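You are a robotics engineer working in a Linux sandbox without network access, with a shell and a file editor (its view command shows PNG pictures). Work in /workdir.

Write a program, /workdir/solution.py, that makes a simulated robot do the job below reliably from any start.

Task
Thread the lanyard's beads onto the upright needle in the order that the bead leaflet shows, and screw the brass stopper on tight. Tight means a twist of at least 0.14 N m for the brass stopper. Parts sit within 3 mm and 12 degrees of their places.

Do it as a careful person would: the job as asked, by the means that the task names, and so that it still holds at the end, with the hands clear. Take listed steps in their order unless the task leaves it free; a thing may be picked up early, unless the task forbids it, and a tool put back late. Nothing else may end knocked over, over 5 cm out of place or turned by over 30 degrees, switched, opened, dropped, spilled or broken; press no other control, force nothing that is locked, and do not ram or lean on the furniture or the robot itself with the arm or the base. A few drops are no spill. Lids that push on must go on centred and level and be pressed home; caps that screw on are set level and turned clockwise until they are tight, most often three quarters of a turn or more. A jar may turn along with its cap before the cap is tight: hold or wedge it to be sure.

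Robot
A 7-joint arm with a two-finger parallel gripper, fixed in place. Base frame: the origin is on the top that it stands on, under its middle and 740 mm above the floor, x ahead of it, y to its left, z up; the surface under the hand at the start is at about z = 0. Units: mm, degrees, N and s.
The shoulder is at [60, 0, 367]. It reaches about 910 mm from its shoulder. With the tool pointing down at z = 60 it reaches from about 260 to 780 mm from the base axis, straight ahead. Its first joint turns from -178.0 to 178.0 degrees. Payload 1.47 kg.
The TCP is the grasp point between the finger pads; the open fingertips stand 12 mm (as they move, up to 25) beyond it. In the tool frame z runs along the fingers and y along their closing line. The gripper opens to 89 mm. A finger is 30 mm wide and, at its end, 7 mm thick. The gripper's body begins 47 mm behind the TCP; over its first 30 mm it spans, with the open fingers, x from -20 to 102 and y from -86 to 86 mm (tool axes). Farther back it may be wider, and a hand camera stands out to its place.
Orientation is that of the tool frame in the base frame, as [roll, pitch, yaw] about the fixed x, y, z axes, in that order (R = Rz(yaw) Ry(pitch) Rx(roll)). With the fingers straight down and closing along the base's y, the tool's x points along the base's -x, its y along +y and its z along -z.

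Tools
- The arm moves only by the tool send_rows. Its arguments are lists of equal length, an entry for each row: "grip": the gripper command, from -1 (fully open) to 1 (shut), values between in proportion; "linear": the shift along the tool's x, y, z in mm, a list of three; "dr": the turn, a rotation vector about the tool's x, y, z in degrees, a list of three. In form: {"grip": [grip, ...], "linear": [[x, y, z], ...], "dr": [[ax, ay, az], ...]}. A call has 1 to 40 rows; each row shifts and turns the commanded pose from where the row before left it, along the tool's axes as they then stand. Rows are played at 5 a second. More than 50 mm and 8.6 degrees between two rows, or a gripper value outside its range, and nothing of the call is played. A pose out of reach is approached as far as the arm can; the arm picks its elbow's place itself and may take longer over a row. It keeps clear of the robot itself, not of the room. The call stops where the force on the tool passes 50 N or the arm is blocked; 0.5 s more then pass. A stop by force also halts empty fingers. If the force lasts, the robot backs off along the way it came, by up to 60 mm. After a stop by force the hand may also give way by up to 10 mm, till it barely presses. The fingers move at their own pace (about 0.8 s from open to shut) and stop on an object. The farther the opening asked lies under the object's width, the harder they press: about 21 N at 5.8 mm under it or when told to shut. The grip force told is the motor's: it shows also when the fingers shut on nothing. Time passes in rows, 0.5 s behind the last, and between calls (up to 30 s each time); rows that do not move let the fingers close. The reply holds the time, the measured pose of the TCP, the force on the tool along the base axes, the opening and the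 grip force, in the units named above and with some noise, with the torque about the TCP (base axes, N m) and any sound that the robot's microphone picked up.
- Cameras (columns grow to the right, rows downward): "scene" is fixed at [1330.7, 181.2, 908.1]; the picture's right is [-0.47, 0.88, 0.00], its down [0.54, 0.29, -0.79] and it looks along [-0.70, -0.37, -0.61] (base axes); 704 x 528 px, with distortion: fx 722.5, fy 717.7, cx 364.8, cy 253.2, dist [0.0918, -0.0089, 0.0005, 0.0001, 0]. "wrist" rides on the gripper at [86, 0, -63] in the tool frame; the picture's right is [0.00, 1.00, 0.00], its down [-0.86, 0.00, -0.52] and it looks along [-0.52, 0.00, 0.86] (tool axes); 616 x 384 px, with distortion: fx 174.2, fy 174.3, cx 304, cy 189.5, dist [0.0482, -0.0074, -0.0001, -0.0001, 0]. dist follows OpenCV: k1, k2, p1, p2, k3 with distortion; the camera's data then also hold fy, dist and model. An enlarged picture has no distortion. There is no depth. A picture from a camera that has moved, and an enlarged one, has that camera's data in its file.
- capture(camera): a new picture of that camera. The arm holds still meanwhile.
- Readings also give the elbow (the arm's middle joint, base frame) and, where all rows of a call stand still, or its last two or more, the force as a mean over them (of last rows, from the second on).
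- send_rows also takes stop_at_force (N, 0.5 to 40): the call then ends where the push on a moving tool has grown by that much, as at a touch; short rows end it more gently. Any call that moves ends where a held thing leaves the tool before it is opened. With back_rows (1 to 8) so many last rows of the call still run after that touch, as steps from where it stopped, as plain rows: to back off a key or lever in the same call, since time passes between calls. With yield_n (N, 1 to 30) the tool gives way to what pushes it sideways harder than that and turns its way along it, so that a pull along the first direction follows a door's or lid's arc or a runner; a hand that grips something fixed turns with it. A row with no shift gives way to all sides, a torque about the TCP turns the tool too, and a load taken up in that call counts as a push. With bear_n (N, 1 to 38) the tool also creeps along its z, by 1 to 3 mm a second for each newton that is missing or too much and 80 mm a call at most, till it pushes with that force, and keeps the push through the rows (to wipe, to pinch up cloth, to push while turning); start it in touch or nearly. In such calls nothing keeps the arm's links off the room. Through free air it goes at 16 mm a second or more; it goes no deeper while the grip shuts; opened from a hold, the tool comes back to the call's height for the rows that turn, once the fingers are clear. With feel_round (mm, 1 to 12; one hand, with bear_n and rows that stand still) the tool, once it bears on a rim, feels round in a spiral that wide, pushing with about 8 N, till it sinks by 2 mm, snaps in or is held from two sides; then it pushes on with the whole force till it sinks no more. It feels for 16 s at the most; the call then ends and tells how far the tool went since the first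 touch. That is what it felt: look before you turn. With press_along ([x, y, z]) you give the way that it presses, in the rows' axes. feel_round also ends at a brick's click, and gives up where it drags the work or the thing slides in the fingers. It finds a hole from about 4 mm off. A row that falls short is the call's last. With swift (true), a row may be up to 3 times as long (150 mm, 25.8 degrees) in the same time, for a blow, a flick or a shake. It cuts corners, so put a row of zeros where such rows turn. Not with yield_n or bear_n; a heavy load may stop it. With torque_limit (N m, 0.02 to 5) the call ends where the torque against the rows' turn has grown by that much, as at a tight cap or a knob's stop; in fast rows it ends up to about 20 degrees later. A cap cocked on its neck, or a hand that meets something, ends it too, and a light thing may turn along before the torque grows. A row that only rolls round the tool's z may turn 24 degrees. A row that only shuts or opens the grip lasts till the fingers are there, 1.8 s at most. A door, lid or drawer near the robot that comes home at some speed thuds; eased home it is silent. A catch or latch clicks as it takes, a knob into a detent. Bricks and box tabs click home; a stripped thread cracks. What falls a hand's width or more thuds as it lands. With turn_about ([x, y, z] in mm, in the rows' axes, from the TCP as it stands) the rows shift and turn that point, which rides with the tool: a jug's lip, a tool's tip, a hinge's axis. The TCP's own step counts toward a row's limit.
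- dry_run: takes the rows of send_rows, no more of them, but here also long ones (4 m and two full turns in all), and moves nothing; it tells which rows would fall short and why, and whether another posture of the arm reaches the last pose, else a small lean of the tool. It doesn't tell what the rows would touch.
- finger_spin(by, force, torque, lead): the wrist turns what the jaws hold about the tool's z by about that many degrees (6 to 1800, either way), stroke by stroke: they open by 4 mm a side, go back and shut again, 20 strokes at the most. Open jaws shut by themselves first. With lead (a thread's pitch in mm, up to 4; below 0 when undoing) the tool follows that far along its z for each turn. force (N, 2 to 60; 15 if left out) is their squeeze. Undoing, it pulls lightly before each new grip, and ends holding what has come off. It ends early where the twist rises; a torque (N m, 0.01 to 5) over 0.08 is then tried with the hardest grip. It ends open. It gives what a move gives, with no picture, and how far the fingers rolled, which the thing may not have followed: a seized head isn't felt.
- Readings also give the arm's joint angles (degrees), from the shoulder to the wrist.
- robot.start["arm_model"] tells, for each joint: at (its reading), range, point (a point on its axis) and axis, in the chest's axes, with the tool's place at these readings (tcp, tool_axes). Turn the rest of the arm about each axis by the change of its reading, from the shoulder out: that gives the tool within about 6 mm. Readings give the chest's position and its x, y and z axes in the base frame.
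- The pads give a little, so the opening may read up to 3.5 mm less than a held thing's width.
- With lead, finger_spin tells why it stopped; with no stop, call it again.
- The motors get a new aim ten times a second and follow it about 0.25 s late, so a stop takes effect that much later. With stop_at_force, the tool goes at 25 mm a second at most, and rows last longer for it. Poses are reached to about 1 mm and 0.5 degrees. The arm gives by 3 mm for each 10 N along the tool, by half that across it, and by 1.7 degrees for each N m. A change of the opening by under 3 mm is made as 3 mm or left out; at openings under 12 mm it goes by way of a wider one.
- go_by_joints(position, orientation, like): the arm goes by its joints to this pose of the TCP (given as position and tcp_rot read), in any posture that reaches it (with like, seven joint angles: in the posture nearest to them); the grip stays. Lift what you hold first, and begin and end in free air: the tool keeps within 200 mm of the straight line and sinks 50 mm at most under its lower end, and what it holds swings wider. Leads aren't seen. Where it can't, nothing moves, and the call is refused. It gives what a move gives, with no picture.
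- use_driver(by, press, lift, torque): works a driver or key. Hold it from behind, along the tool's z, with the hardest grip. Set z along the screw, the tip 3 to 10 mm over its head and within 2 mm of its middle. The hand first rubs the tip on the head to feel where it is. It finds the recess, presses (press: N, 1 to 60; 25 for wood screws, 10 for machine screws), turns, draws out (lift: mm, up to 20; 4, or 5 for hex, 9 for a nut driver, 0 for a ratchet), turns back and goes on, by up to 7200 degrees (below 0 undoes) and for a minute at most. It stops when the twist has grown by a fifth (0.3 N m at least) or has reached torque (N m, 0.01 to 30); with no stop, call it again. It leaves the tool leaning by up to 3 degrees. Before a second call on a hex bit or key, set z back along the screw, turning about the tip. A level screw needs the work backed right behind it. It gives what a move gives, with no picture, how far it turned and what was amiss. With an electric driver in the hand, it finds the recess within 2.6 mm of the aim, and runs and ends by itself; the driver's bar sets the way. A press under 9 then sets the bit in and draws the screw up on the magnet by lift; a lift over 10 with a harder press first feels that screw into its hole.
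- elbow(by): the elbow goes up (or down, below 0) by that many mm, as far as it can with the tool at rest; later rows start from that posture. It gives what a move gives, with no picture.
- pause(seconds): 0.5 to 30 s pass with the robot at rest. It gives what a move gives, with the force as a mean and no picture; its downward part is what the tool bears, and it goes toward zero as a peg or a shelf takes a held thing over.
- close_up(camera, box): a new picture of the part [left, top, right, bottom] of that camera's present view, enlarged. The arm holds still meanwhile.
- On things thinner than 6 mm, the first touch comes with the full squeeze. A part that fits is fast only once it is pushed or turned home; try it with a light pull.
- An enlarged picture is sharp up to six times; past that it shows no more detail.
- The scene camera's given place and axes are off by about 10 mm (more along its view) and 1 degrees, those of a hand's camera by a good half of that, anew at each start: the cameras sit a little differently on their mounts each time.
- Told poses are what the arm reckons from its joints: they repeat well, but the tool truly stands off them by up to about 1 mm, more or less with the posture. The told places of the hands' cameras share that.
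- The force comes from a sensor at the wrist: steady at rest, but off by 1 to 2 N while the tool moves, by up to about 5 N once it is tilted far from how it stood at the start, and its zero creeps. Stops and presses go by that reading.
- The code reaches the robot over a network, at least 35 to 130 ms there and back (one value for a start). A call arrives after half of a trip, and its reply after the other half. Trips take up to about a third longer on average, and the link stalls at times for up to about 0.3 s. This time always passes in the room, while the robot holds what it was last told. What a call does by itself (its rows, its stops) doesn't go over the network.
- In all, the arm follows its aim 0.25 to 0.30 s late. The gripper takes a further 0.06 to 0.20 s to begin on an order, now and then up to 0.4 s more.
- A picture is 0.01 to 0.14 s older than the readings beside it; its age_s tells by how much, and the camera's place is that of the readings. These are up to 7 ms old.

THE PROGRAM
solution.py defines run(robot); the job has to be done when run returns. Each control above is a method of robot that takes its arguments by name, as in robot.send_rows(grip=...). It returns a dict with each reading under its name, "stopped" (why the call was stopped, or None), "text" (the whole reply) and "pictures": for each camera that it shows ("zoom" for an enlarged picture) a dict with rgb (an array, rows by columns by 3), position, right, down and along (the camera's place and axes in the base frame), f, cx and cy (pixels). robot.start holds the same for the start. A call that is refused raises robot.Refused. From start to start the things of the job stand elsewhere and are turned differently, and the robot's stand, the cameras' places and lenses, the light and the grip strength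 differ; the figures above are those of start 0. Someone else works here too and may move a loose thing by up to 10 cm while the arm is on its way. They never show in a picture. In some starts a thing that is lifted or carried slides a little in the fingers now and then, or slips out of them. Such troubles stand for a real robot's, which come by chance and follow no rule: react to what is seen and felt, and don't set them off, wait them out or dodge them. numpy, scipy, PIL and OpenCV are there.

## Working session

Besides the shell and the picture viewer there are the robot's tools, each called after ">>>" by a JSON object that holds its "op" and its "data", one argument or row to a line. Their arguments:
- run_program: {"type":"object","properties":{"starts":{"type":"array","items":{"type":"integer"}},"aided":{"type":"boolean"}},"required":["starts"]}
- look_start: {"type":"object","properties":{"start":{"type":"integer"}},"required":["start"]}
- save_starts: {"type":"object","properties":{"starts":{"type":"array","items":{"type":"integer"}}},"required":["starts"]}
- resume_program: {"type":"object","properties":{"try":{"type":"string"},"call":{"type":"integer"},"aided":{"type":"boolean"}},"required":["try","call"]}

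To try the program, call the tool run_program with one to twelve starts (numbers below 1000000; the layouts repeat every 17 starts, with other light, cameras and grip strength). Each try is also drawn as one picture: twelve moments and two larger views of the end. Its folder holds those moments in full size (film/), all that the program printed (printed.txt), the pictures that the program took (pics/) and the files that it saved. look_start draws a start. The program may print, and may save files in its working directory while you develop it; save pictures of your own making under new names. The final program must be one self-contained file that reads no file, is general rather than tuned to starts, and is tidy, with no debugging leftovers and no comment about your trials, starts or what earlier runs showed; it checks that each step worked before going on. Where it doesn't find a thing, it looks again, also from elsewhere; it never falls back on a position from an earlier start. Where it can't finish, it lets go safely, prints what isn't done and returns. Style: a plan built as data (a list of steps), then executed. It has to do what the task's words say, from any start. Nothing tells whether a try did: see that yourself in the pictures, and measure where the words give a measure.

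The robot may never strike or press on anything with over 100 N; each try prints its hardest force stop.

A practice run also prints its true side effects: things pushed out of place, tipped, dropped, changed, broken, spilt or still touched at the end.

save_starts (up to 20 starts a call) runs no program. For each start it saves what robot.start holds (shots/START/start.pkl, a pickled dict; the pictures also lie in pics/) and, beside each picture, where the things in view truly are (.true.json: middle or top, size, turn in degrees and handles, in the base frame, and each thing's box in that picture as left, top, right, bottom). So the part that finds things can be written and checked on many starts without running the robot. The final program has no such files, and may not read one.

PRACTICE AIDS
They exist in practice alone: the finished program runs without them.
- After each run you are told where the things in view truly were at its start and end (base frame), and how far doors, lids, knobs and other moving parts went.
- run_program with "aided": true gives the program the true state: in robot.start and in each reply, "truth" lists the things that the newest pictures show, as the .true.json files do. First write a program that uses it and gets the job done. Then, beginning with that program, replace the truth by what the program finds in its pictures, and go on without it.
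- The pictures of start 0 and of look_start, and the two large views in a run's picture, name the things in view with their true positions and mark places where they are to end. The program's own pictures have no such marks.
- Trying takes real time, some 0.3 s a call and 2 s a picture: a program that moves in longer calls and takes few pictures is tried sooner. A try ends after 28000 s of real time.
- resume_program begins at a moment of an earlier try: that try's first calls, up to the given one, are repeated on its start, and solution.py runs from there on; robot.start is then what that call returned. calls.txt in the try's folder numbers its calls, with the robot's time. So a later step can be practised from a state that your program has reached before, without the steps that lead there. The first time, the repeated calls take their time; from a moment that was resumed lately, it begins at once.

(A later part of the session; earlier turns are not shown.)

```bash
cd /workdir; cat src/c_find.py src/d_shape.py
```

```text
@dataclass(frozen=True)
class Board:
    """A leaning leaflet: the middle of its foot edge and the bearing in which it leans back."""
    foot: np.ndarray
    back: float

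    def points(self, across, down):
        """Places on the page, in mm from its top left corner."""
        right = heading(self.back - 90)
        rising = np.sin(np.radians(BOARD_LEAN)) * heading(self.back) + np.cos(np.radians(BOARD_LEAN)) * UP
        across, down = np.asarray(across, float)[..., None], np.asarray(down, float)[..., None]
        return self.foot + (across - BOARD_WIDTH / 2) * right + (BOARD_HEIGHT - down) * rising


def find_board(views, wood, near):
    """The leaflet whose foot edge best faces a place from close by, or None."""
    cell, half = 3.0, 170
    steps = np.arange(-half, half + 1) * cell
    grid = at_height(near, 0.0) + np.stack([*np.meshgrid(steps, steps), np.zeros((len(steps),) * 2)], -1)
    total, count = np.zeros(grid.shape[:2]), np.zeros(grid.shape[:2])
    for view in views:
        masks = colour_masks(view.rgb, wood)
        seen = np.nan_to_num(view.sample(masks["paper"].astype(float) - masks["table"], grid))
        total, count = total + seen, count + abs(seen)
    paper = (total / np.maximum(count, 1)).astype(np.float32)
    length, found = int(BOARD_WIDTH / cell), []
    for back in np.arange(0.0, 360.0, 1.0):
        axes = np.column_stack([heading(back)[:2], heading(back - 90)[:2]])
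        warp = np.column_stack([axes, half - axes @ [0, half]])
        turned = cv2.warpAffine(paper, warp, (half * 2 // 3, 2 * half + 1), flags=cv2.INTER_LINEAR | cv2.WARP_INVERSE_MAP)
        strip = cv2.blur(turned, (3, 1))
        edge = np.roll(strip, -2, 1) - np.roll(strip, 2, 1)
        edge[:, :12] = edge[:, -3:] = 0
        whole, end = cv2.blur(edge, (1, length)), cv2.blur(edge, (1, 9))
        score = whole - 0.15 * (np.roll(end, length // 2 + 5, 0) + np.roll(end, -length // 2 - 5, 0))
        score[:length // 2 + 10] = score[-length // 2 - 10:] = 0
        row, column = np.unravel_index(np.argmax(score), score.shape)
        foot = at_height(near[:2] + axes @ [column * cell, (row - half) * cell], 0.0)
        found.append((score[row, column], Board(foot, back)))
    score, board = max(found, key=lambda entry: entry[0])
    return board if score > 0.9 else None


@dataclass(frozen=True)
class Sighting:
    family: str
    pixel: np.ndarray
    view: View

    @property
    def place(self):
        return self.view.on_plane(self.pixel, 8.0)[0]


FAMILIES = ("reddish", "yellowish", "green", "blue", "black")


def sight_parts(view, wood):
    """Bead-sized patches of one colour family that stand mostly on bare table."""
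    masks = colour_masks(view.rgb, wood)
    ground = masks["table"] | masks["block"]
    scale = view.focal / view.origin[2]
    sightings = []
    for family in FAMILIES:
        mask = cv2.morphologyEx(masks[family].astype(np.uint8), cv2.MORPH_CLOSE, disc_kernel(1.2 * scale))
        for outline in outlines(mask, 20):
            hull = cv2.convexHull(outline)
            moments = cv2.moments(hull)
            pixel = np.array([moments["m10"], moments["m01"]]) / moments["m00"]
            ray, rim = view.rays(pixel)[0], view.rays(hull[:, 0])
            if ray[2] > -0.45 or hull.min() < 2 or (hull.max(0) > [view.width - 3, view.height - 3]).any():
                continue
            distance = (8.0 - view.origin[2]) / ray[2]
            side = unit(np.cross(ray, view.axes[:, 1]))
            flat = distance * np.column_stack([rim @ side, rim @ np.cross(ray, side)])
            narrow, wide = sorted(np.array(cv2.minAreaRect(flat.astype(np.float32))[1]) + distance / view.focal)
            if not (13 < narrow and 16 < wide < 31 and cv2.contourArea(outline) > 0.7 * moments["m00"]):
                continue
            local = view.scale(view.origin + distance * ray)
            if share_around(ground, outline, 2 + 2 * local, 2 + 12 * local) > 0.6:
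                sightings.append(Sighting(family, pixel, view))
    return sightings



def grouped(sightings, within):
    """The sightings sorted into lists that each show one thing."""
    groups = []
    for sighting in sightings:
        near = [group for group in groups if group[0].family == sighting.family
                and apart(middle_of(group), sighting.place) < within]
        if near:
            min(near, key=lambda group: apart(middle_of(group), sighting.place)).append(sighting)
        else:
            groups.append([sighting])
    return groups


def middle_of(sightings):
    return np.mean([sighting.place for sighting in sightings], axis=0)


def calibrate(mount, landmarks):
    """Sets the mount so that the sightings of each landmark agree, and returns the landmarks' places.

    A landmark is its sightings, its height and the doubt (mm) of that height and of one sighting.
    """
    rows = [(index, sighting.view, sighting.view.own_rays(sighting.pixel)[0], doubt)
            for index, (sightings, _, _, doubt) in enumerate(landmarks) for sighting in sightings]
    index, views, rays, doubts = (np.array(column) for column in zip(*rows))
    origins, axes = np.array([view.told_origin for view in views]), np.array([view.told_axes for view in views])
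    heights, height_doubts = np.array([landmark[1:3] for landmark in landmarks]).T

    def misfit(values):
        places = values[6:].reshape(-1, 3)
        own = (np.einsum("ni,nij->nj", places[index] - origins, axes) - values[:3]) @ turn(values[3:6], 1.0)
        return np.concatenate([(np.cross(own, rays) / doubts[:, None]).ravel(), values[:6] / MOUNT_DOUBT,
                               (places[:, 2] - heights) / height_doubts])

    first = [np.mean([sighting.view.on_plane(sighting.pixel, height)[0] for sighting in sightings], axis=0)
             for sightings, height, _, _ in landmarks]
    values = np.concatenate([mount, np.ravel(first)])
    for loss in ("soft_l1", "cauchy"):
        values = least_squares(misfit, values, loss=loss, f_scale=2.0).x
    mount[:] = values[:6]
    return values[6:].reshape(-1, 3)


# ---------------------------------------------------------------- the parts' shapes and poses

@dataclass(frozen=True)
class Shape:
    """A part about its hole's axis. profile holds (radius, height) pairs; open_ends are the ends with a hole."""
    name: str
    profile: tuple
    sides: int = 32
    open_ends: tuple = (-1, 1)

    @cached_property
    def corners(self):
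        angles = (np.arange(self.sides) + 0.5) * 2 * np.pi / self.sides
        return np.array([(radius * np.cos(angle), radius * np.sin(angle), z)
                         for radius, z in self.profile for angle in angles], np.float32)

    @property
    def half_height(self):
        return self.profile[-1][1]

    @property
    def width(self):
        return 2 * float(self.corners[:, 0].max())

    @property
    def has_flats(self):
        return self.sides == 6

    def reach(self, frames, direction):
        """How far the part stands out from its middle in that direction."""
        return ((direction @ frames) @ self.corners.T).max(-1)


def bulging(middle_radius, end_radius, half_height):
    sag = middle_radius - end_radius
    arc = (half_height ** 2 + sag ** 2) / (2 * sag)
    angles = np.linspace(-1, 1, 9) * np.arcsin(half_height / arc)
    return tuple(zip(middle_radius - arc * (1 - np.cos(angles)), arc * np.sin(angles)))


DISC = Shape("disc", ((10.8, -5.0), (12.0, -3.8), (12.0, 3.8), (10.8, 5.0)))
ROUND = Shape("round", bulging(10.5, 5.4, 9.0))
BARREL = Shape("barrel", bulging(9.0, 7.0, 10.0))
HEX = Shape("hex", ((10.8, -7.5), (11.55, -6.8), (11.55, 6.8), (10.8, 7.5)), sides=6)
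STOPPER = Shape("stopper", ((10.8, -8.0), (10.8, 3.5), (6.0, 6.2), (3.0, 7.6), (0.0, 8.0)), open_ends=(-1,))
BEADS = (DISC, ROUND, BARREL, HEX)

OUTLINE_WEIGHT = 60.0
EDGE_OFFSET, EDGE_DOUBT = -0.15, 0.18


def ring(count):
    angles = np.arange(count) * 2 * np.pi / count
    return np.column_stack([np.cos(angles), np.sin(angles)]).astype(np.float32)


def across(direction):
    """Two unit vectors square to each other and to the direction."""
    first = unit(np.cross(direction, np.eye(3)[np.argmin(abs(direction))]))
    return np.array([first, np.cross(direction, first)])


@dataclass(frozen=True)
class Outline:
    """Three candidates for each point of a part's edge in one picture, and the picture's log brightness."""
    view: View
    pixels: np.ndarray
    brightness: np.ndarray


def colour_change(view, lines, scale):
    """How fast the colour changes along lines of pixels; a change of shade alone counts less."""
    logs = cv2.remap(np.log(cv2.GaussianBlur(view.rgb, (0, 0), max(0.8, 0.18 * scale)) + 25),
                     lines.astype(np.float32), None, cv2.INTER_CUBIC, borderMode=cv2.BORDER_REPLICATE)
    change = np.gradient(logs, axis=1)
    return np.linalg.norm(change - 0.45 * change.mean(-1, keepdims=True), axis=-1)


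def edges_along(view, pixels, normals, scale, inward, outward):
    """The outline made of the three sharpest edges on each normal, within so many mm of the points."""
    steps = np.arange(-inward, outward, 0.08) * scale
    change = colour_change(view, pixels[:, None] + steps[:, None] * normals[:, None], scale)
    sharp = change - 0.8 * gaussian_filter1d(change, 10, axis=1, mode="nearest")
    sharp[(sharp < maximum_filter1d(sharp, 7, axis=1)) | (sharp < 0.2 * sharp.max(1, keepdims=True))] = 0
    sharp[:, [0, -1]] = 0
    order = np.argsort(-sharp, axis=1)[:, :3]
    order = np.where(np.take_along_axis(sharp, order, 1) > 0, order, order[:, :1])
    edges = (pixels[:, None] + normals[:, None] * steps[order][..., None])[sharp.any(1)]
    return Outline(view, edges, np.log(cv2.GaussianBlur(view.rgb, (0, 0), 0.25 * scale).max(-1) + 6))


def evenly(hull, count=64):
    """Evenly spaced points on a convex polygon, with their outward normals."""
    closed = np.vstack([hull, hull[:1]]).astype(float)
    run = np.concatenate([[0], np.cumsum(np.linalg.norm(np.diff(closed, axis=0), axis=1))])
    points = np.column_stack([np.interp(np.arange(count) * run[-1] / count, run, axis) for axis in closed.T])
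    normals = unit(np.roll(points, -1, 0) - np.roll(points, 1, 0))[:, ::-1] * [1, -1]
    return points, normals * np.sign(((points - points.mean(0)) * normals).sum())


def outline_near(view, family, place, within, wood):
    """The outline of the bead-sized patch of that colour family nearest to a place, or None."""
    scale, pixel = view.scale(place), view.pixels(place)
    mask = colour_masks(view.rgb, wood_in(view.rgb, wood))[family].astype(np.uint8)
    mask = cv2.morphologyEx(mask, cv2.MORPH_CLOSE, disc_kernel(0.8 * scale))
    for contour in outlines(mask, 20):
        cv2.fillPoly(mask, [contour], 1)
    found = outlines(cv2.morphologyEx(mask, cv2.MORPH_OPEN, disc_kernel(1.2 * scale)), 130 * scale ** 2)
    offsets = [np.linalg.norm(contour.mean(0) - pixel) / scale for contour in found]
    if not found or min(offsets) > within:
        return None
    outline = edges_along(view, *evenly(cv2.convexHull(found[int(np.argmin(offsets))])[:, 0]), scale, 1.5, 2.8)
    return outline if len(outline.pixels) > 30 else None


def outline_in_hand(view, place, opening, wood):
    """The two stretches of a held part's outline that show between the fingers, or None."""
    scale, (column, row) = view.scale(place), view.pixels(place)
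    mask = (~colour_masks(view.rgb, wood_in(view.rgb, wood))["table"]).astype(np.uint8)
    left, right = (int(column + side * 0.33 * opening * scale) for side in (-1, 1))
    mask = cv2.morphologyEx(np.ascontiguousarray(mask[:, left:right]), cv2.MORPH_CLOSE, disc_kernel(0.5 * scale))
    found = outlines(cv2.morphologyEx(mask, cv2.MORPH_OPEN, disc_kernel(2.5 * scale)), 100 * scale ** 2)
    if not found:
        return None
    contour = min(found, key=lambda outline: abs(outline[:, 1].mean() - row))
    filled = cv2.fillPoly(np.zeros_like(mask), [contour], 1)
    columns = np.linspace(contour[:, 0].min() + 2, contour[:, 0].max() - 2, 24).astype(int)
    rows = np.concatenate([filled[:, columns].argmax(0), len(filled) - 1 - filled[::-1, columns].argmax(0)])
    normals = np.repeat([[0.0, -1.0], [0.0, 1.0]], len(columns), axis=0)
    outline = edges_along(view, np.column_stack([np.tile(columns + left, 2), rows]), normals, scale, 1.5, 1.8)
    return outline if len(outline.pixels) > 24 else None


def find_needle_tip(view, guess, within):
    """The pixel, within so many mm of a guess, that looks most like the middle of the needle's rounded end."""
    scale, middle = view.scale(guess), view.pixels(guess)
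    sides = across(unit(guess - view.origin))
    dome = NEEDLE_RADIUS * ring(32) @ sides
    hull = cv2.convexHull(view.pixels(np.vstack([guess + dome, guess + dome - 8 * UP])).astype(np.float32))[:, 0]
    points, normals = evenly(hull, 72)
    shaft = view.pixels(guess - 8 * UP) - middle
    along = (points - middle) @ shaft / (shaft @ shaft)
    weights = np.where(along < 0, 2.0, 1.0) * (along < 1)
    logs = np.log(cv2.GaussianBlur(view.rgb, (0, 0), 0.15 * scale) + 25)
    steps = np.arange(-within * scale, within * scale, 0.5)
    shifts = np.stack(np.meshgrid(steps, steps), -1)

    def edge(point, normal):
        inner, outer = (cv2.remap(logs, (point + side * normal + shifts).astype(np.float32), None, cv2.INTER_LINEAR,
                                  borderMode=cv2.BORDER_REPLICATE) for side in (-0.15 * scale, 0.15 * scale))
        return np.sqrt(np.linalg.norm(outer - inner, axis=-1))

    score = sum(weight * (edge(point, normal) - 0.7 * edge(point + 0.9 * scale * normal, normal))
                for point, normal, weight in zip(points, normals, weights) if weight) / weights.sum()
    return middle + shifts[np.unravel_index(np.argmax(score), score.shape)]


def hole_contrast(shape, outline, frames, centres):
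    """How much darker than its rim the picture is where each pose would show the hole."""
    toward = unit(outline.view.origin - centres)
    facing = np.einsum("hi,hi->h", frames[:, :, 2], toward)
    end = np.sign(facing)
    marks = np.concatenate([1.4 * ring(8), 4.4 * ring(12)])
    points = (centres + (end * shape.half_height)[:, None] * frames[:, :, 2])[:, None] \
        + marks @ frames[:, :, :2].transpose(0, 2, 1)
    shades = np.nan_to_num(outline.view.sample(outline.brightness, points))
    contrast = np.quantile(shades[:, 8:], 0.25, axis=1) - shades[:, :8].mean(1)
    return np.clip(contrast, 0, 0.9) * (abs(facing) > 0.3) * np.isin(end, shape.open_ends)


def fit_centres(shape, seen, frames, guess, held_by):
    """For each frame, the middle that fits the outlines best, and the misfit there in mm.

    held_by(shape, frames) lists what else is known, as (direction, middle's place along it, doubt).
    """
    frames, normals, count = frames.astype(np.float32), ring(96), len(frames)
    corners, sights = frames @ shape.corners.T, []
    for outline in seen:
        distance = np.linalg.norm(guess - outline.view.origin)
        along = (guess - outline.view.origin) / distance
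        sides, rays = across(along), outline.view.rays(outline.pixels)
        flat = (sides @ corners / (1 + along @ corners / distance)[:, None]).astype(np.float32)
        points = (distance * rays @ sides.T / (rays @ along)[:, None]).reshape(-1, 3, 2)
        sights.append((along / distance, sides, points[:, 0], points - points[:, :1], (normals @ flat).max(-1)))
    known = [(np.append(direction, 0.0), place - guess @ direction, doubt)
             for direction, place, doubt in held_by(shape, frames)] + [(np.eye(4)[3], EDGE_OFFSET, EDGE_DOUBT)]
    values = np.zeros((count, 4))
    for tolerance in (4.0, 1.5, 0.6, 0.3, 0.3, 0.3):
        matrix, vector, misfit = np.tile(np.eye(4) * 1e-3, (count, 1, 1)), np.zeros((count, 4)), np.zeros(count)
        shift, offset = values[:, :3], values[:, 3:]
        for growth, sides, points, others, reach in sights:
            moved = points * (1 + shift @ growth)[:, None, None] - (shift @ sides.T)[:, None]
            beyond = moved.astype(np.float32) @ normals.T - reach[:, None]
            normal = normals[beyond.argmax(-1)]
            gaps = beyond.max(-1, keepdims=True) - offset[..., None] + np.einsum("hpi,pci->hpc", normal, others)
            gap = np.take_along_axis(gaps, abs(gaps).argmin(-1, keepdims=True), -1)[..., 0]
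            slope = np.dstack([(normal * points).sum(-1, keepdims=True) * growth - normal @ sides, -np.ones_like(gap)])
            weighted = slope * (OUTLINE_WEIGHT / len(points) / (1 + (gap / tolerance) ** 2))[..., None]
            matrix += weighted.transpose(0, 2, 1) @ slope
            vector -= (weighted * gap[..., None]).sum(1)
            misfit += np.minimum(abs(gap), 1.2).mean(1) / len(sights)
        for direction, place, doubt in known:
            gap = values @ direction - place
            matrix += np.outer(direction, direction) / doubt ** 2
            vector -= gap[:, None] * direction / doubt ** 2
            misfit += 0.01 * (gap / doubt) ** 2
        values += np.linalg.solve(matrix, vector[..., None])[..., 0]
    return guess + values[:, :3], misfit


@dataclass(frozen=True)
class Fit:
    """A part's pose. The frame's z is along the hole and its x square to a flat."""
    shape: Shape
    centre: np.ndarray
    frame: np.ndarray
    misfit: float
    score: float

    @property
    def axis(self):
        """The end of the hole's axis that has to point up."""
        axis = self.frame[:, 2]
        return -axis if axis[2] < 0 and len(self.shape.open_ends) == 2 else axis

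    @property
    def tilt(self):
        return float(np.degrees(np.arccos(np.clip(self.axis[2], -1, 1))))


def best_fit(shape, seen, frames, guess, held_by):
    centres, misfits = fit_centres(shape, seen, frames, guess, held_by)
    scores = misfits - 0.2 * np.mean([hole_contrast(shape, outline, frames, centres) for outline in seen], axis=0)
    best = int(np.argmin(scores))
    return Fit(shape, centres[best], frames[best], float(misfits[best]), float(scores[best]))


def frames_from(bearings, tilts, rolls):
    return Rotation.from_euler("ZYZ", list(product(bearings, tilts, rolls)), degrees=True).as_matrix()


def resting_on(height):
    return lambda shape, frames: [(UP, height + shape.reach(frames, -UP), 0.7)]


def fit_upright(shape, seen, guess, held_by):
    return best_fit(shape, seen, frames_from(np.arange(0, 60, 2) if shape.has_flats else [0], [0], [0]), guess, held_by)


def fit_any_way(shape, seen, guess, held_by):
    """The best pose however the part lies; one that is all but upright is taken to be so."""
    spacing = 15.0 if shape.has_flats else 10.0
    tilts = np.arange(0.0, 91.0 if len(shape.open_ends) == 2 else 181.0, spacing)
    rolls = np.arange(0, 60, 15) if shape.has_flats else [0]
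    frames = np.concatenate([frames_from(np.linspace(0, 360, 1 + int(360 * np.sin(np.radians(tilt)) / spacing),
                                                     endpoint=False), [tilt], rolls) for tilt in tilts])
    fit = best_fit(shape, seen, frames, guess, held_by)
    steps = np.array(list(product(range(-2, 3), range(-2, 3), (-2, 0, 2) if shape.has_flats else (0,))))
    for step in (3.5, 1.2):
        frames = fit.frame @ Rotation.from_rotvec(step * steps, degrees=True).as_matrix()
        fit = best_fit(shape, seen, frames, fit.centre, held_by)
    upright = fit_upright(shape, seen, fit.centre, held_by)
    return upright if fit.tilt < 20 or upright.score < fit.score + 0.02 else fit


def fit_in_hand(shape, outline, guess, frame, line):
    """The pose of a held part, which may have turned about the closing line."""
    def held_by(shape, frames):
        return [(line, guess @ line, 0.4), (UP, guess[2], 0.2)]

    frames = np.array([turn(line, angle) @ frame for angle in np.arange(-90, 90, 3)])
    fit, upright = (best_fit(shape, [outline], some, guess, held_by) for some in (frames, frames[30:31]))
    if fit.tilt < 10 or upright.score < fit.score + 0.04:
        return replace(upright, frame=np.eye(3))
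    return fit


def crossing_point(seen):
    """The point nearest to the rays through the middles of some outlines."""
    rays = [outline.view.rays(outline.pixels[:, 0].mean(0))[0] for outline in seen]
    off_ray = [np.eye(3) - np.outer(ray, ray) for ray in rays]
    return np.linalg.lstsq(sum(off_ray), sum(m @ outline.view.origin for m, outline in zip(off_ray, seen)), rcond=None)[0]
```

```bash
cd /workdir; cat src/e_leaflet.py src/f_plan.py
```

```text
# ---------------------------------------------------------------- the leaflet

BEAD_PANELS, PANELS_IN_A_ROW = range(1, 10), 5
FIRST_BADGE, PANEL_SIZE = np.array([81.0, 26.0]), np.array([79.0, 87.5])
DRAWN_FROM = (30.0, 25.0)
WOOD_TINT = np.array([0.66, 0.62, 0.52])
FAMILY_OF = {"black": "black", "orange": "reddish", "red": "reddish", "yellow": "yellowish",
             "green": "green", "blue": "blue"}


@dataclass(frozen=True)
class Item:
    colour: str
    shape: Shape

    @property
    def family(self):
        return FAMILY_OF[self.colour]

    def __str__(self):
        return "brass stopper" if self.shape is STOPPER else f"{self.colour} {self.shape.name} bead"


BRASS_STOPPER = Item("yellow", STOPPER)


def colour_name(pixels, white):
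    """The colour of the brighter half of some pixels, which are lit like the given white."""
    pixels = pixels / white
    red, green, blue = np.median(pixels[pixels.max(1) >= np.median(pixels.max(1))], axis=0)
    top, low = max(red, green, blue), min(red, green, blue)
    if top < 0.13 or low > 0.68 * top:
        return "black"
    if top != red:
        return "blue" if top == blue else "green"
    hue = (green - blue) / (red - low)
    return "yellow" if hue > 0.45 else "orange" if hue > 0.07 else "red"


def badge_points(board, panel, across=0.0, down=0.0):
    middle = FIRST_BADGE + PANEL_SIZE * divmod(panel, PANELS_IN_A_ROW)[::-1]
    return board.points(middle[0] + np.asarray(across), middle[1] + np.asarray(down))


def proportions(points):
    """How far a flat figure reaches all round, with its place and size taken out."""
    reach = (ring(24) @ points.T).max(1)
    widths = reach[:12] + reach[12:]
    return widths / widths.mean()


def drawn_proportions(shape):
    elevation, side = DRAWN_FROM
    return proportions((shape.corners @ (turn((1, 0, 0), elevation) @ turn(UP, side)).T)[:, [0, 2]])


@dataclass(frozen=True)
class Likeness:
    """What a drawing or a part looks like: its colour, and how badly each shape fits it."""
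    colour: str
    misfits: dict


def read_badge(view, board, panel):
    """What the bead on a panel's badge looks like, or None."""
    cell, steps = 0.25, np.arange(-26, 26, 0.25)
    patch = view.sample(view.rgb, badge_points(board, panel, *np.meshgrid(steps, steps)))
    if np.isnan(patch).mean() > 0.5:
        return None
    white = np.nanquantile(patch.reshape(-1, 3), 0.65, axis=0)
    patch = np.where(np.isnan(patch), white, patch)
    ink = ((cv2.GaussianBlur(patch, (0, 0), 1) / white).min(-1) < 0.5).astype(np.uint8)
    ink = cv2.morphologyEx(ink, cv2.MORPH_CLOSE, disc_kernel(0.5 / cell))
    icons = [icon for icon in outlines(cv2.morphologyEx(ink, cv2.MORPH_OPEN, disc_kernel(3.5 / cell)), 90 / cell ** 2)
             if icon.min() > 0 and icon.max() < len(steps) - 1 and np.ptp(icon, axis=0).max() < 24 / cell]
    if not icons:
        return None
    icon = min(icons, key=lambda outline: np.linalg.norm(outline.mean(0) - len(steps) / 2))
    inside = cv2.erode(cv2.fillPoly(np.zeros_like(ink), [icon], 1), disc_kernel(1.5 / cell)) > 0
    return Likeness(colour_name(patch[inside], white),
                    {shape: 6 * np.std(drawn_proportions(shape) - proportions(icon)) for shape in BEADS})


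def colour_within(outline, wood):
    """The colour of the part inside an outline."""
    view, edge = outline.view, outline.pixels[:, 0]
    inside = np.zeros(view.rgb.shape[:2], np.uint8)
    cv2.fillConvexPoly(inside, cv2.convexHull((0.85 * edge + 0.15 * edge.mean(0)).astype(np.int32)), 1)
    return colour_name(view.rgb[inside > 0], wood_in(view.rgb, wood) / WOOD_TINT)


def pair_up(wanted, found):
    """For each wanted likeness the index of the found one that matches and their Item; None if one lacks a match."""
    def misfits(one, other):
        return {shape: misfit + other.misfits[shape] for shape, misfit in one.misfits.items()}

    costs = np.array([[min(misfits(one, other).values()) + (one.colour != other.colour) for other in found]
                      for one in wanted]).reshape(len(wanted), len(found))
    rows, columns = linear_sum_assignment(costs)
    if len(rows) < len(wanted) or costs[rows, columns].max() > 0.9:
        return None
    totals = [misfits(wanted[row], found[column]) for row, column in zip(rows, columns)]
    return [(column, Item(one.colour, min(total, key=total.get))) for one, column, total in zip(wanted, columns, totals)]


def seen_on_needle(view, item, centre, wood):
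    """Whether the picture has the item's colour where the item's near side would be."""
    toward = bearing(view.origin - centre)
    radius, rise = 0.45 * item.shape.width, 0.5 * item.shape.half_height
    points = np.array([centre + radius * heading(toward + angle) + z * UP
                       for angle in range(-40, 41, 10) for z in np.linspace(-0.4 * rise, rise, 5)])
    masks = colour_masks(view.rgb, wood_in(view.rgb, wood))
    return np.nan_to_num(view.sample(masks[item.family], points[None])).mean() > 0.5


# ---------------------------------------------------------------- room for the hand

FINGER_LIFT = 1.0
STEEPEST_LEAN = 64.0
STAND_LOW, STAND_HIGH = np.array([-130.0, -135.0, 85.0]), np.array([160.0, 210.0, 85.0])


def finger_tip(opening):
    """How far the fingertips stand beyond the TCP."""
    return float(np.interp(opening, [20.0, 40.0, 60.0, FULL_OPENING], [FINGER_TIP, 24.7, 21.8, 12.0]))


def hand_boxes(opening):
    """The low and high corners, in the tool frame, of boxes that hold the hand."""
    half, tip = opening / 2, finger_tip(opening)
    boxes = [((-15.5, half, tip - 10), (15.5, half + 7, tip)), ((-15.5, -half - 7, tip - 10), (15.5, -half, tip)),
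             ((-15.5, half, -17), (15.5, half + 14, tip - 10)), ((-15.5, -half - 14, -17), (15.5, -half, tip - 10)),
             ((-13, -half - 50, -60), (13, half + 50, -17)), ((-30, -52, -82), (30, 52, -47)),
             ((-37, -50, -152), (37, 50, -82)), ((-56, -25, -118), (0, 25, -82)), ((0, -15, -125), (109, 15, -63))]
    return np.array(boxes, float).transpose(1, 0, 2)


def lattice(low, high, spacing):
    axes = [np.linspace(a, b, 1 + int(np.ceil((b - a) / spacing))) for a, b in zip(low, high)]
    return np.stack(np.meshgrid(*axes), -1).reshape(-1, len(axes))


def balls(points, radius):
    return np.column_stack([points, np.full(len(points), radius)])


@dataclass(eq=False)
class Part:
    """A loose part. Its item is None until it is recognised, its fit while its pose is in doubt."""
    family: str
    place: np.ndarray
    item: Item = None
    fit: Fit = None


class Bench:
    """What is known to stand on the table."""

    def __init__(self, needle, block_yaw, board, views, wood):
        self.needle, self.block_yaw, self.board = at_height(needle, 0.0), block_yaw, board
        self.stack_top = BLOCK_TOP
        self.parts = []
        self.bare_maps = [(view, colour_masks(view.rgb, wood)["table"]) for view in views]

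    def is_bare(self, points):
        """Which places on the table some picture has shown as bare wood."""
        shares = [view.sample(mask, points.reshape(1, -1, 3))[0] for view, mask in self.bare_maps]
        return np.nan_to_num(shares).max(0) > 0.5

    def bare_share(self, place, radius):
        points = place + np.concatenate([share * radius * ring(12) for share in (0.2, 0.6, 1.0)]) @ np.eye(3)[:2]
        return float(self.is_bare(points).mean())

    def over_block(self, place, half, margin=0.0):
        return bool((abs((place - self.needle) @ turn(UP, self.block_yaw))[:2] < half + margin).all())

    def ground_at(self, place):
        return BLOCK_TOP if self.over_block(place, BLOCK_HALF) else 0.0

    def behind_leaflet_foot(self, points):
        return (points - self.board.foot) @ heading(self.board.back)

    def hides(self, eye, point):
        """Whether the leaflet or the needle stands between a camera and a point."""
        line = np.linspace(point, eye, 60)
        behind = self.behind_leaflet_foot(line) - line[:, 2] * np.tan(np.radians(BOARD_LEAN))
        beside = abs((line - self.board.foot) @ heading(self.board.back + 90))
        off_needle = np.hypot(*(line - self.needle)[:, :2].T) - np.where(line[:, 2] < self.stack_top, 26, 15)
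        return bool(((behind > 0) & (beside < BOARD_WIDTH / 2) & (line[:, 2] < 270)).any()
                    or ((off_needle < 0) & (line[:, 2] > point[2] + 25) & (line[:, 2] < NEEDLE_TOP)).any())

    def obstacles(self, without=None):
        """Balls (x, y, z, radius) that fill what the hand must keep off."""
        block = np.vstack([lattice([*(4 - BLOCK_HALF), 6.0], [*(BLOCK_HALF - 4), BLOCK_TOP - 4], 10.0),
                           lattice([*(4 - TABS_HALF), TABS_TOP - 5], [*(TABS_HALF - 4), TABS_TOP - 5], 9.0)])
        others = [part.place for part in self.parts if part is not without]
        return np.vstack([
            balls(self.needle + block @ turn(UP, self.block_yaw).T, 6.0),
            balls(self.needle + lattice([0, 0, BLOCK_TOP], [0, 0, NEEDLE_TOP - 2], 6.0), 7.0),
            balls(self.needle + lattice([0, 0, 10.0], [0, 0, self.stack_top - 10], 8.0), 16.0),
            balls(self.board.points(*lattice([0, 0], [BOARD_WIDTH, BOARD_HEIGHT], 15.0).T), 5.0),
            balls(lattice(STAND_LOW, STAND_HIGH, 30.0), 22.0),
            balls(np.reshape(others, (-1, 3)), 14.0)])

    def clearance(self, pose, opening, obstacles):
        """The least gap between the arm and the room; below zero if the pose cannot be taken."""
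        joints = pose.wrist_points()
        if joints is None:
            return -np.inf
        low, high = hand_boxes(opening)
        own = ((obstacles[:, :3] - pose.position) @ pose.rotation)[:, None]
        gaps = [np.linalg.norm(own - np.clip(own, low, high), axis=-1).min(1)]
        chain = np.vstack([pose.position - 150 * pose.rotation[:, 2], joints])
        for start, end in zip(chain, chain[1:]):
            share = np.clip((obstacles[:, :3] - start) @ (end - start) / ((end - start) ** 2).sum(), 0, 1)
            gaps.append(np.linalg.norm(obstacles[:, :3] - start - share[:, None] * (end - start), axis=1) - LINK_RADIUS)
        body = np.array([corner for box in zip(low[4:], high[4:]) for corner in product(*zip(*box))])
        body = pose.position + body @ pose.rotation.T
        return min((np.min(gaps, axis=0) - obstacles[:, 3]).min(), body[:, 2].min() - 6,
                   joints[:, 2].min() - LINK_RADIUS - 5, BOARD_DEPTH - self.behind_leaflet_foot(body).max())

    def room_for(self, pose, opening, obstacles):
        """The clearance of a pose that is come to from straight above."""
        above = pose.raised_to(TRAVEL_HEIGHT)
        return self.clearance(pose, opening, obstacles) if above.wrist_points() is not None else -np.inf


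# ---------------------------------------------------------------- grasps

@dataclass(frozen=True)
class Grasp:
    """A way to take a part: "thread" it as it is held, or first "erect" or "shift" it on the table."""
    purpose: str
    yaw: float
    lean: float
    offset: float
    opening: float

    def pose_at(self, fit):
        """The pose with the part's middle at the offset along the tool's x and the fingers just off the ground."""
        sine, cosine = np.sin(np.radians(self.lean)), np.cos(np.radians(self.lean))
        height = fit.shape.reach(fit.frame, -UP) - FINGER_LIFT
        depth = FINGER_TIP - (height - self.offset * sine - FINGER_HALF_WIDTH * abs(sine)) / cosine
        pose = Pose(fit.centre, self.yaw, self.lean)
        return pose.shifted(-pose.rotation @ [self.offset, 0.0, depth])


def possible_grasps(fit):
    """Grasps of a part, each with how little it is liked."""
    shape, outward = fit.shape, bearing(fit.centre - SHOULDER)
    every_way = outward + np.arange(-150.0, 151.0, 10.0)
    lengthwise = [bearing(fit.axis)] + [bearing(-fit.axis)] * (len(shape.open_ends) == 2 and fit.tilt > 75)
    if fit.tilt == 0:
        yaws = bearing(fit.frame[:, 0]) + 90 + np.arange(0, 360, 60) if shape.has_flats else every_way
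    elif fit.tilt > 150 or shape is ROUND:
        yaws = every_way
    else:
        yaws = bearing(fit.axis) + np.arange(0, 360, 90)
    height = shape.reach(fit.frame, -UP) - FINGER_LIFT
    for spare, dislike in ((16.0, 0.0), (8.0, 0.6)):
        opening = 24.0 + spare if fit.tilt else shape.width + spare
        if fit.tilt == 0:
            for yaw in yaws:
                yield dislike, Grasp("thread", yaw, 0.0, 0.0, opening)
        else:
            for yaw, slant in product(yaws if fit.tilt > 150 else lengthwise, (0, 7, -7, 14, -14)):
                lean = float(np.clip(STEEPEST_LEAN - fit.tilt, -8, 0))
                yield dislike + abs(slant) / 10, Grasp("erect", yaw + slant, lean, -5.5, opening)
        for yaw in yaws:
            for offset in (0.0, 8.0, -8.0):
                yield dislike + 4 + abs(offset) / 20, Grasp("shift", yaw, 0.0, offset, opening)
            for lean in (-30, -20, -12, 12, 18, 24, 30, 36, 42, 48, 54, 60):
                inset = 1.3 * height / (1.3 * abs(np.sin(np.radians(lean))) + np.cos(np.radians(lean)))
                yield dislike + 4 + abs(lean) / 20, Grasp("shift", yaw, lean, np.sign(lean) * (inset - FINGER_HALF_WIDTH), opening)


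def choose_grasp(bench, part, tried):
    """The best grasp for which there is room, or None. Grasps like those already tried are liked less."""
    obstacles, ranked = bench.obstacles(without=part), []
    for dislike, grasp in possible_grasps(part.fit):
        pose = grasp.pose_at(part.fit)
        sideways = abs(grasp.lean * np.sin(np.radians(pose.spin)))
        repeats = sum(old.purpose == grasp.purpose and abs(wrap(old.yaw - grasp.yaw)) < 25 for old in tried)
        if sideways < 45:
            ranked.append((dislike + abs(pose.spin) / 250 + sideways / 25 + 0.8 * repeats, grasp, pose))
    best, least = None, np.inf
    for dislike, grasp, pose in sorted(ranked, key=lambda entry: entry[0]):
        if dislike >= least:
            break
        room = bench.room_for(pose, grasp.opening, obstacles)
        if room > 0 and dislike + max(0, 8 - room) / 6 < least:
            best, least = grasp, dislike + max(0, 8 - room) / 6
    return best


@dataclass(frozen=True)
class Hold:
    """A part in the fingers: its middle and frame in the tool frame."""
    part: Part
    shape: Shape
    centre: np.ndarray
    frame: np.ndarray

    def centre_at(self, pose):
        return pose.position + pose.rotation @ self.centre

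    def set_at(self, place, yaw, lean):
        """The pose in which the part or a finger just touches the table, with the part over that place."""
        pose = Pose(at_height(place, 0.0), yaw, lean)
        rotation = pose.rotation
        fingers = FINGER_HALF_WIDTH * abs(rotation[2, 0]) - FINGER_TIP * rotation[2, 2] + (rotation @ self.centre)[2]
        return pose.shifted(max(self.shape.reach(rotation @ self.frame, -UP), fingers) * UP - rotation @ self.centre)


def choose_spot(bench, hold, lean, spin, near):
    """The pose in which to set a held part on a free, well reachable spot near a place, or None."""
    obstacles = bench.obstacles(without=hold.part)
    low = obstacles[obstacles[:, 2] < 40]
    middle = bearing(bench.needle - SHOULDER)
    spots = [at_height(SHOULDER + reach * heading(middle + swing), 0.0)
             for reach in np.arange(520.0 if lean > 45 else 400.0, 661.0, 20.0) for swing in np.arange(-40.0, 41.0, 2.5)]

    def dislike(spot):
        gap = (np.hypot(*(low[:, :2] - spot[:2]).T) - low[:, 3]).min()
        return apart(spot, near) / 200 + max(0, 70 - gap) / 8 + max(0, 120 - apart(spot, bench.needle)) / 10

    for spot in sorted(spots, key=dislike):
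        pose = hold.set_at(spot, bearing(spot - SHOULDER) + spin, lean)
        if bench.behind_leaflet_foot(spot) < -50 and bench.bare_share(spot, 70) > 0.85 \
                and bench.room_for(pose, 44.0, obstacles) > 6 \
                and (lean < 45 or bench.bare_share(at_height(pose.wrist_points()[1], 0.0), 45) > 0.6):
            return pose
    return None
```

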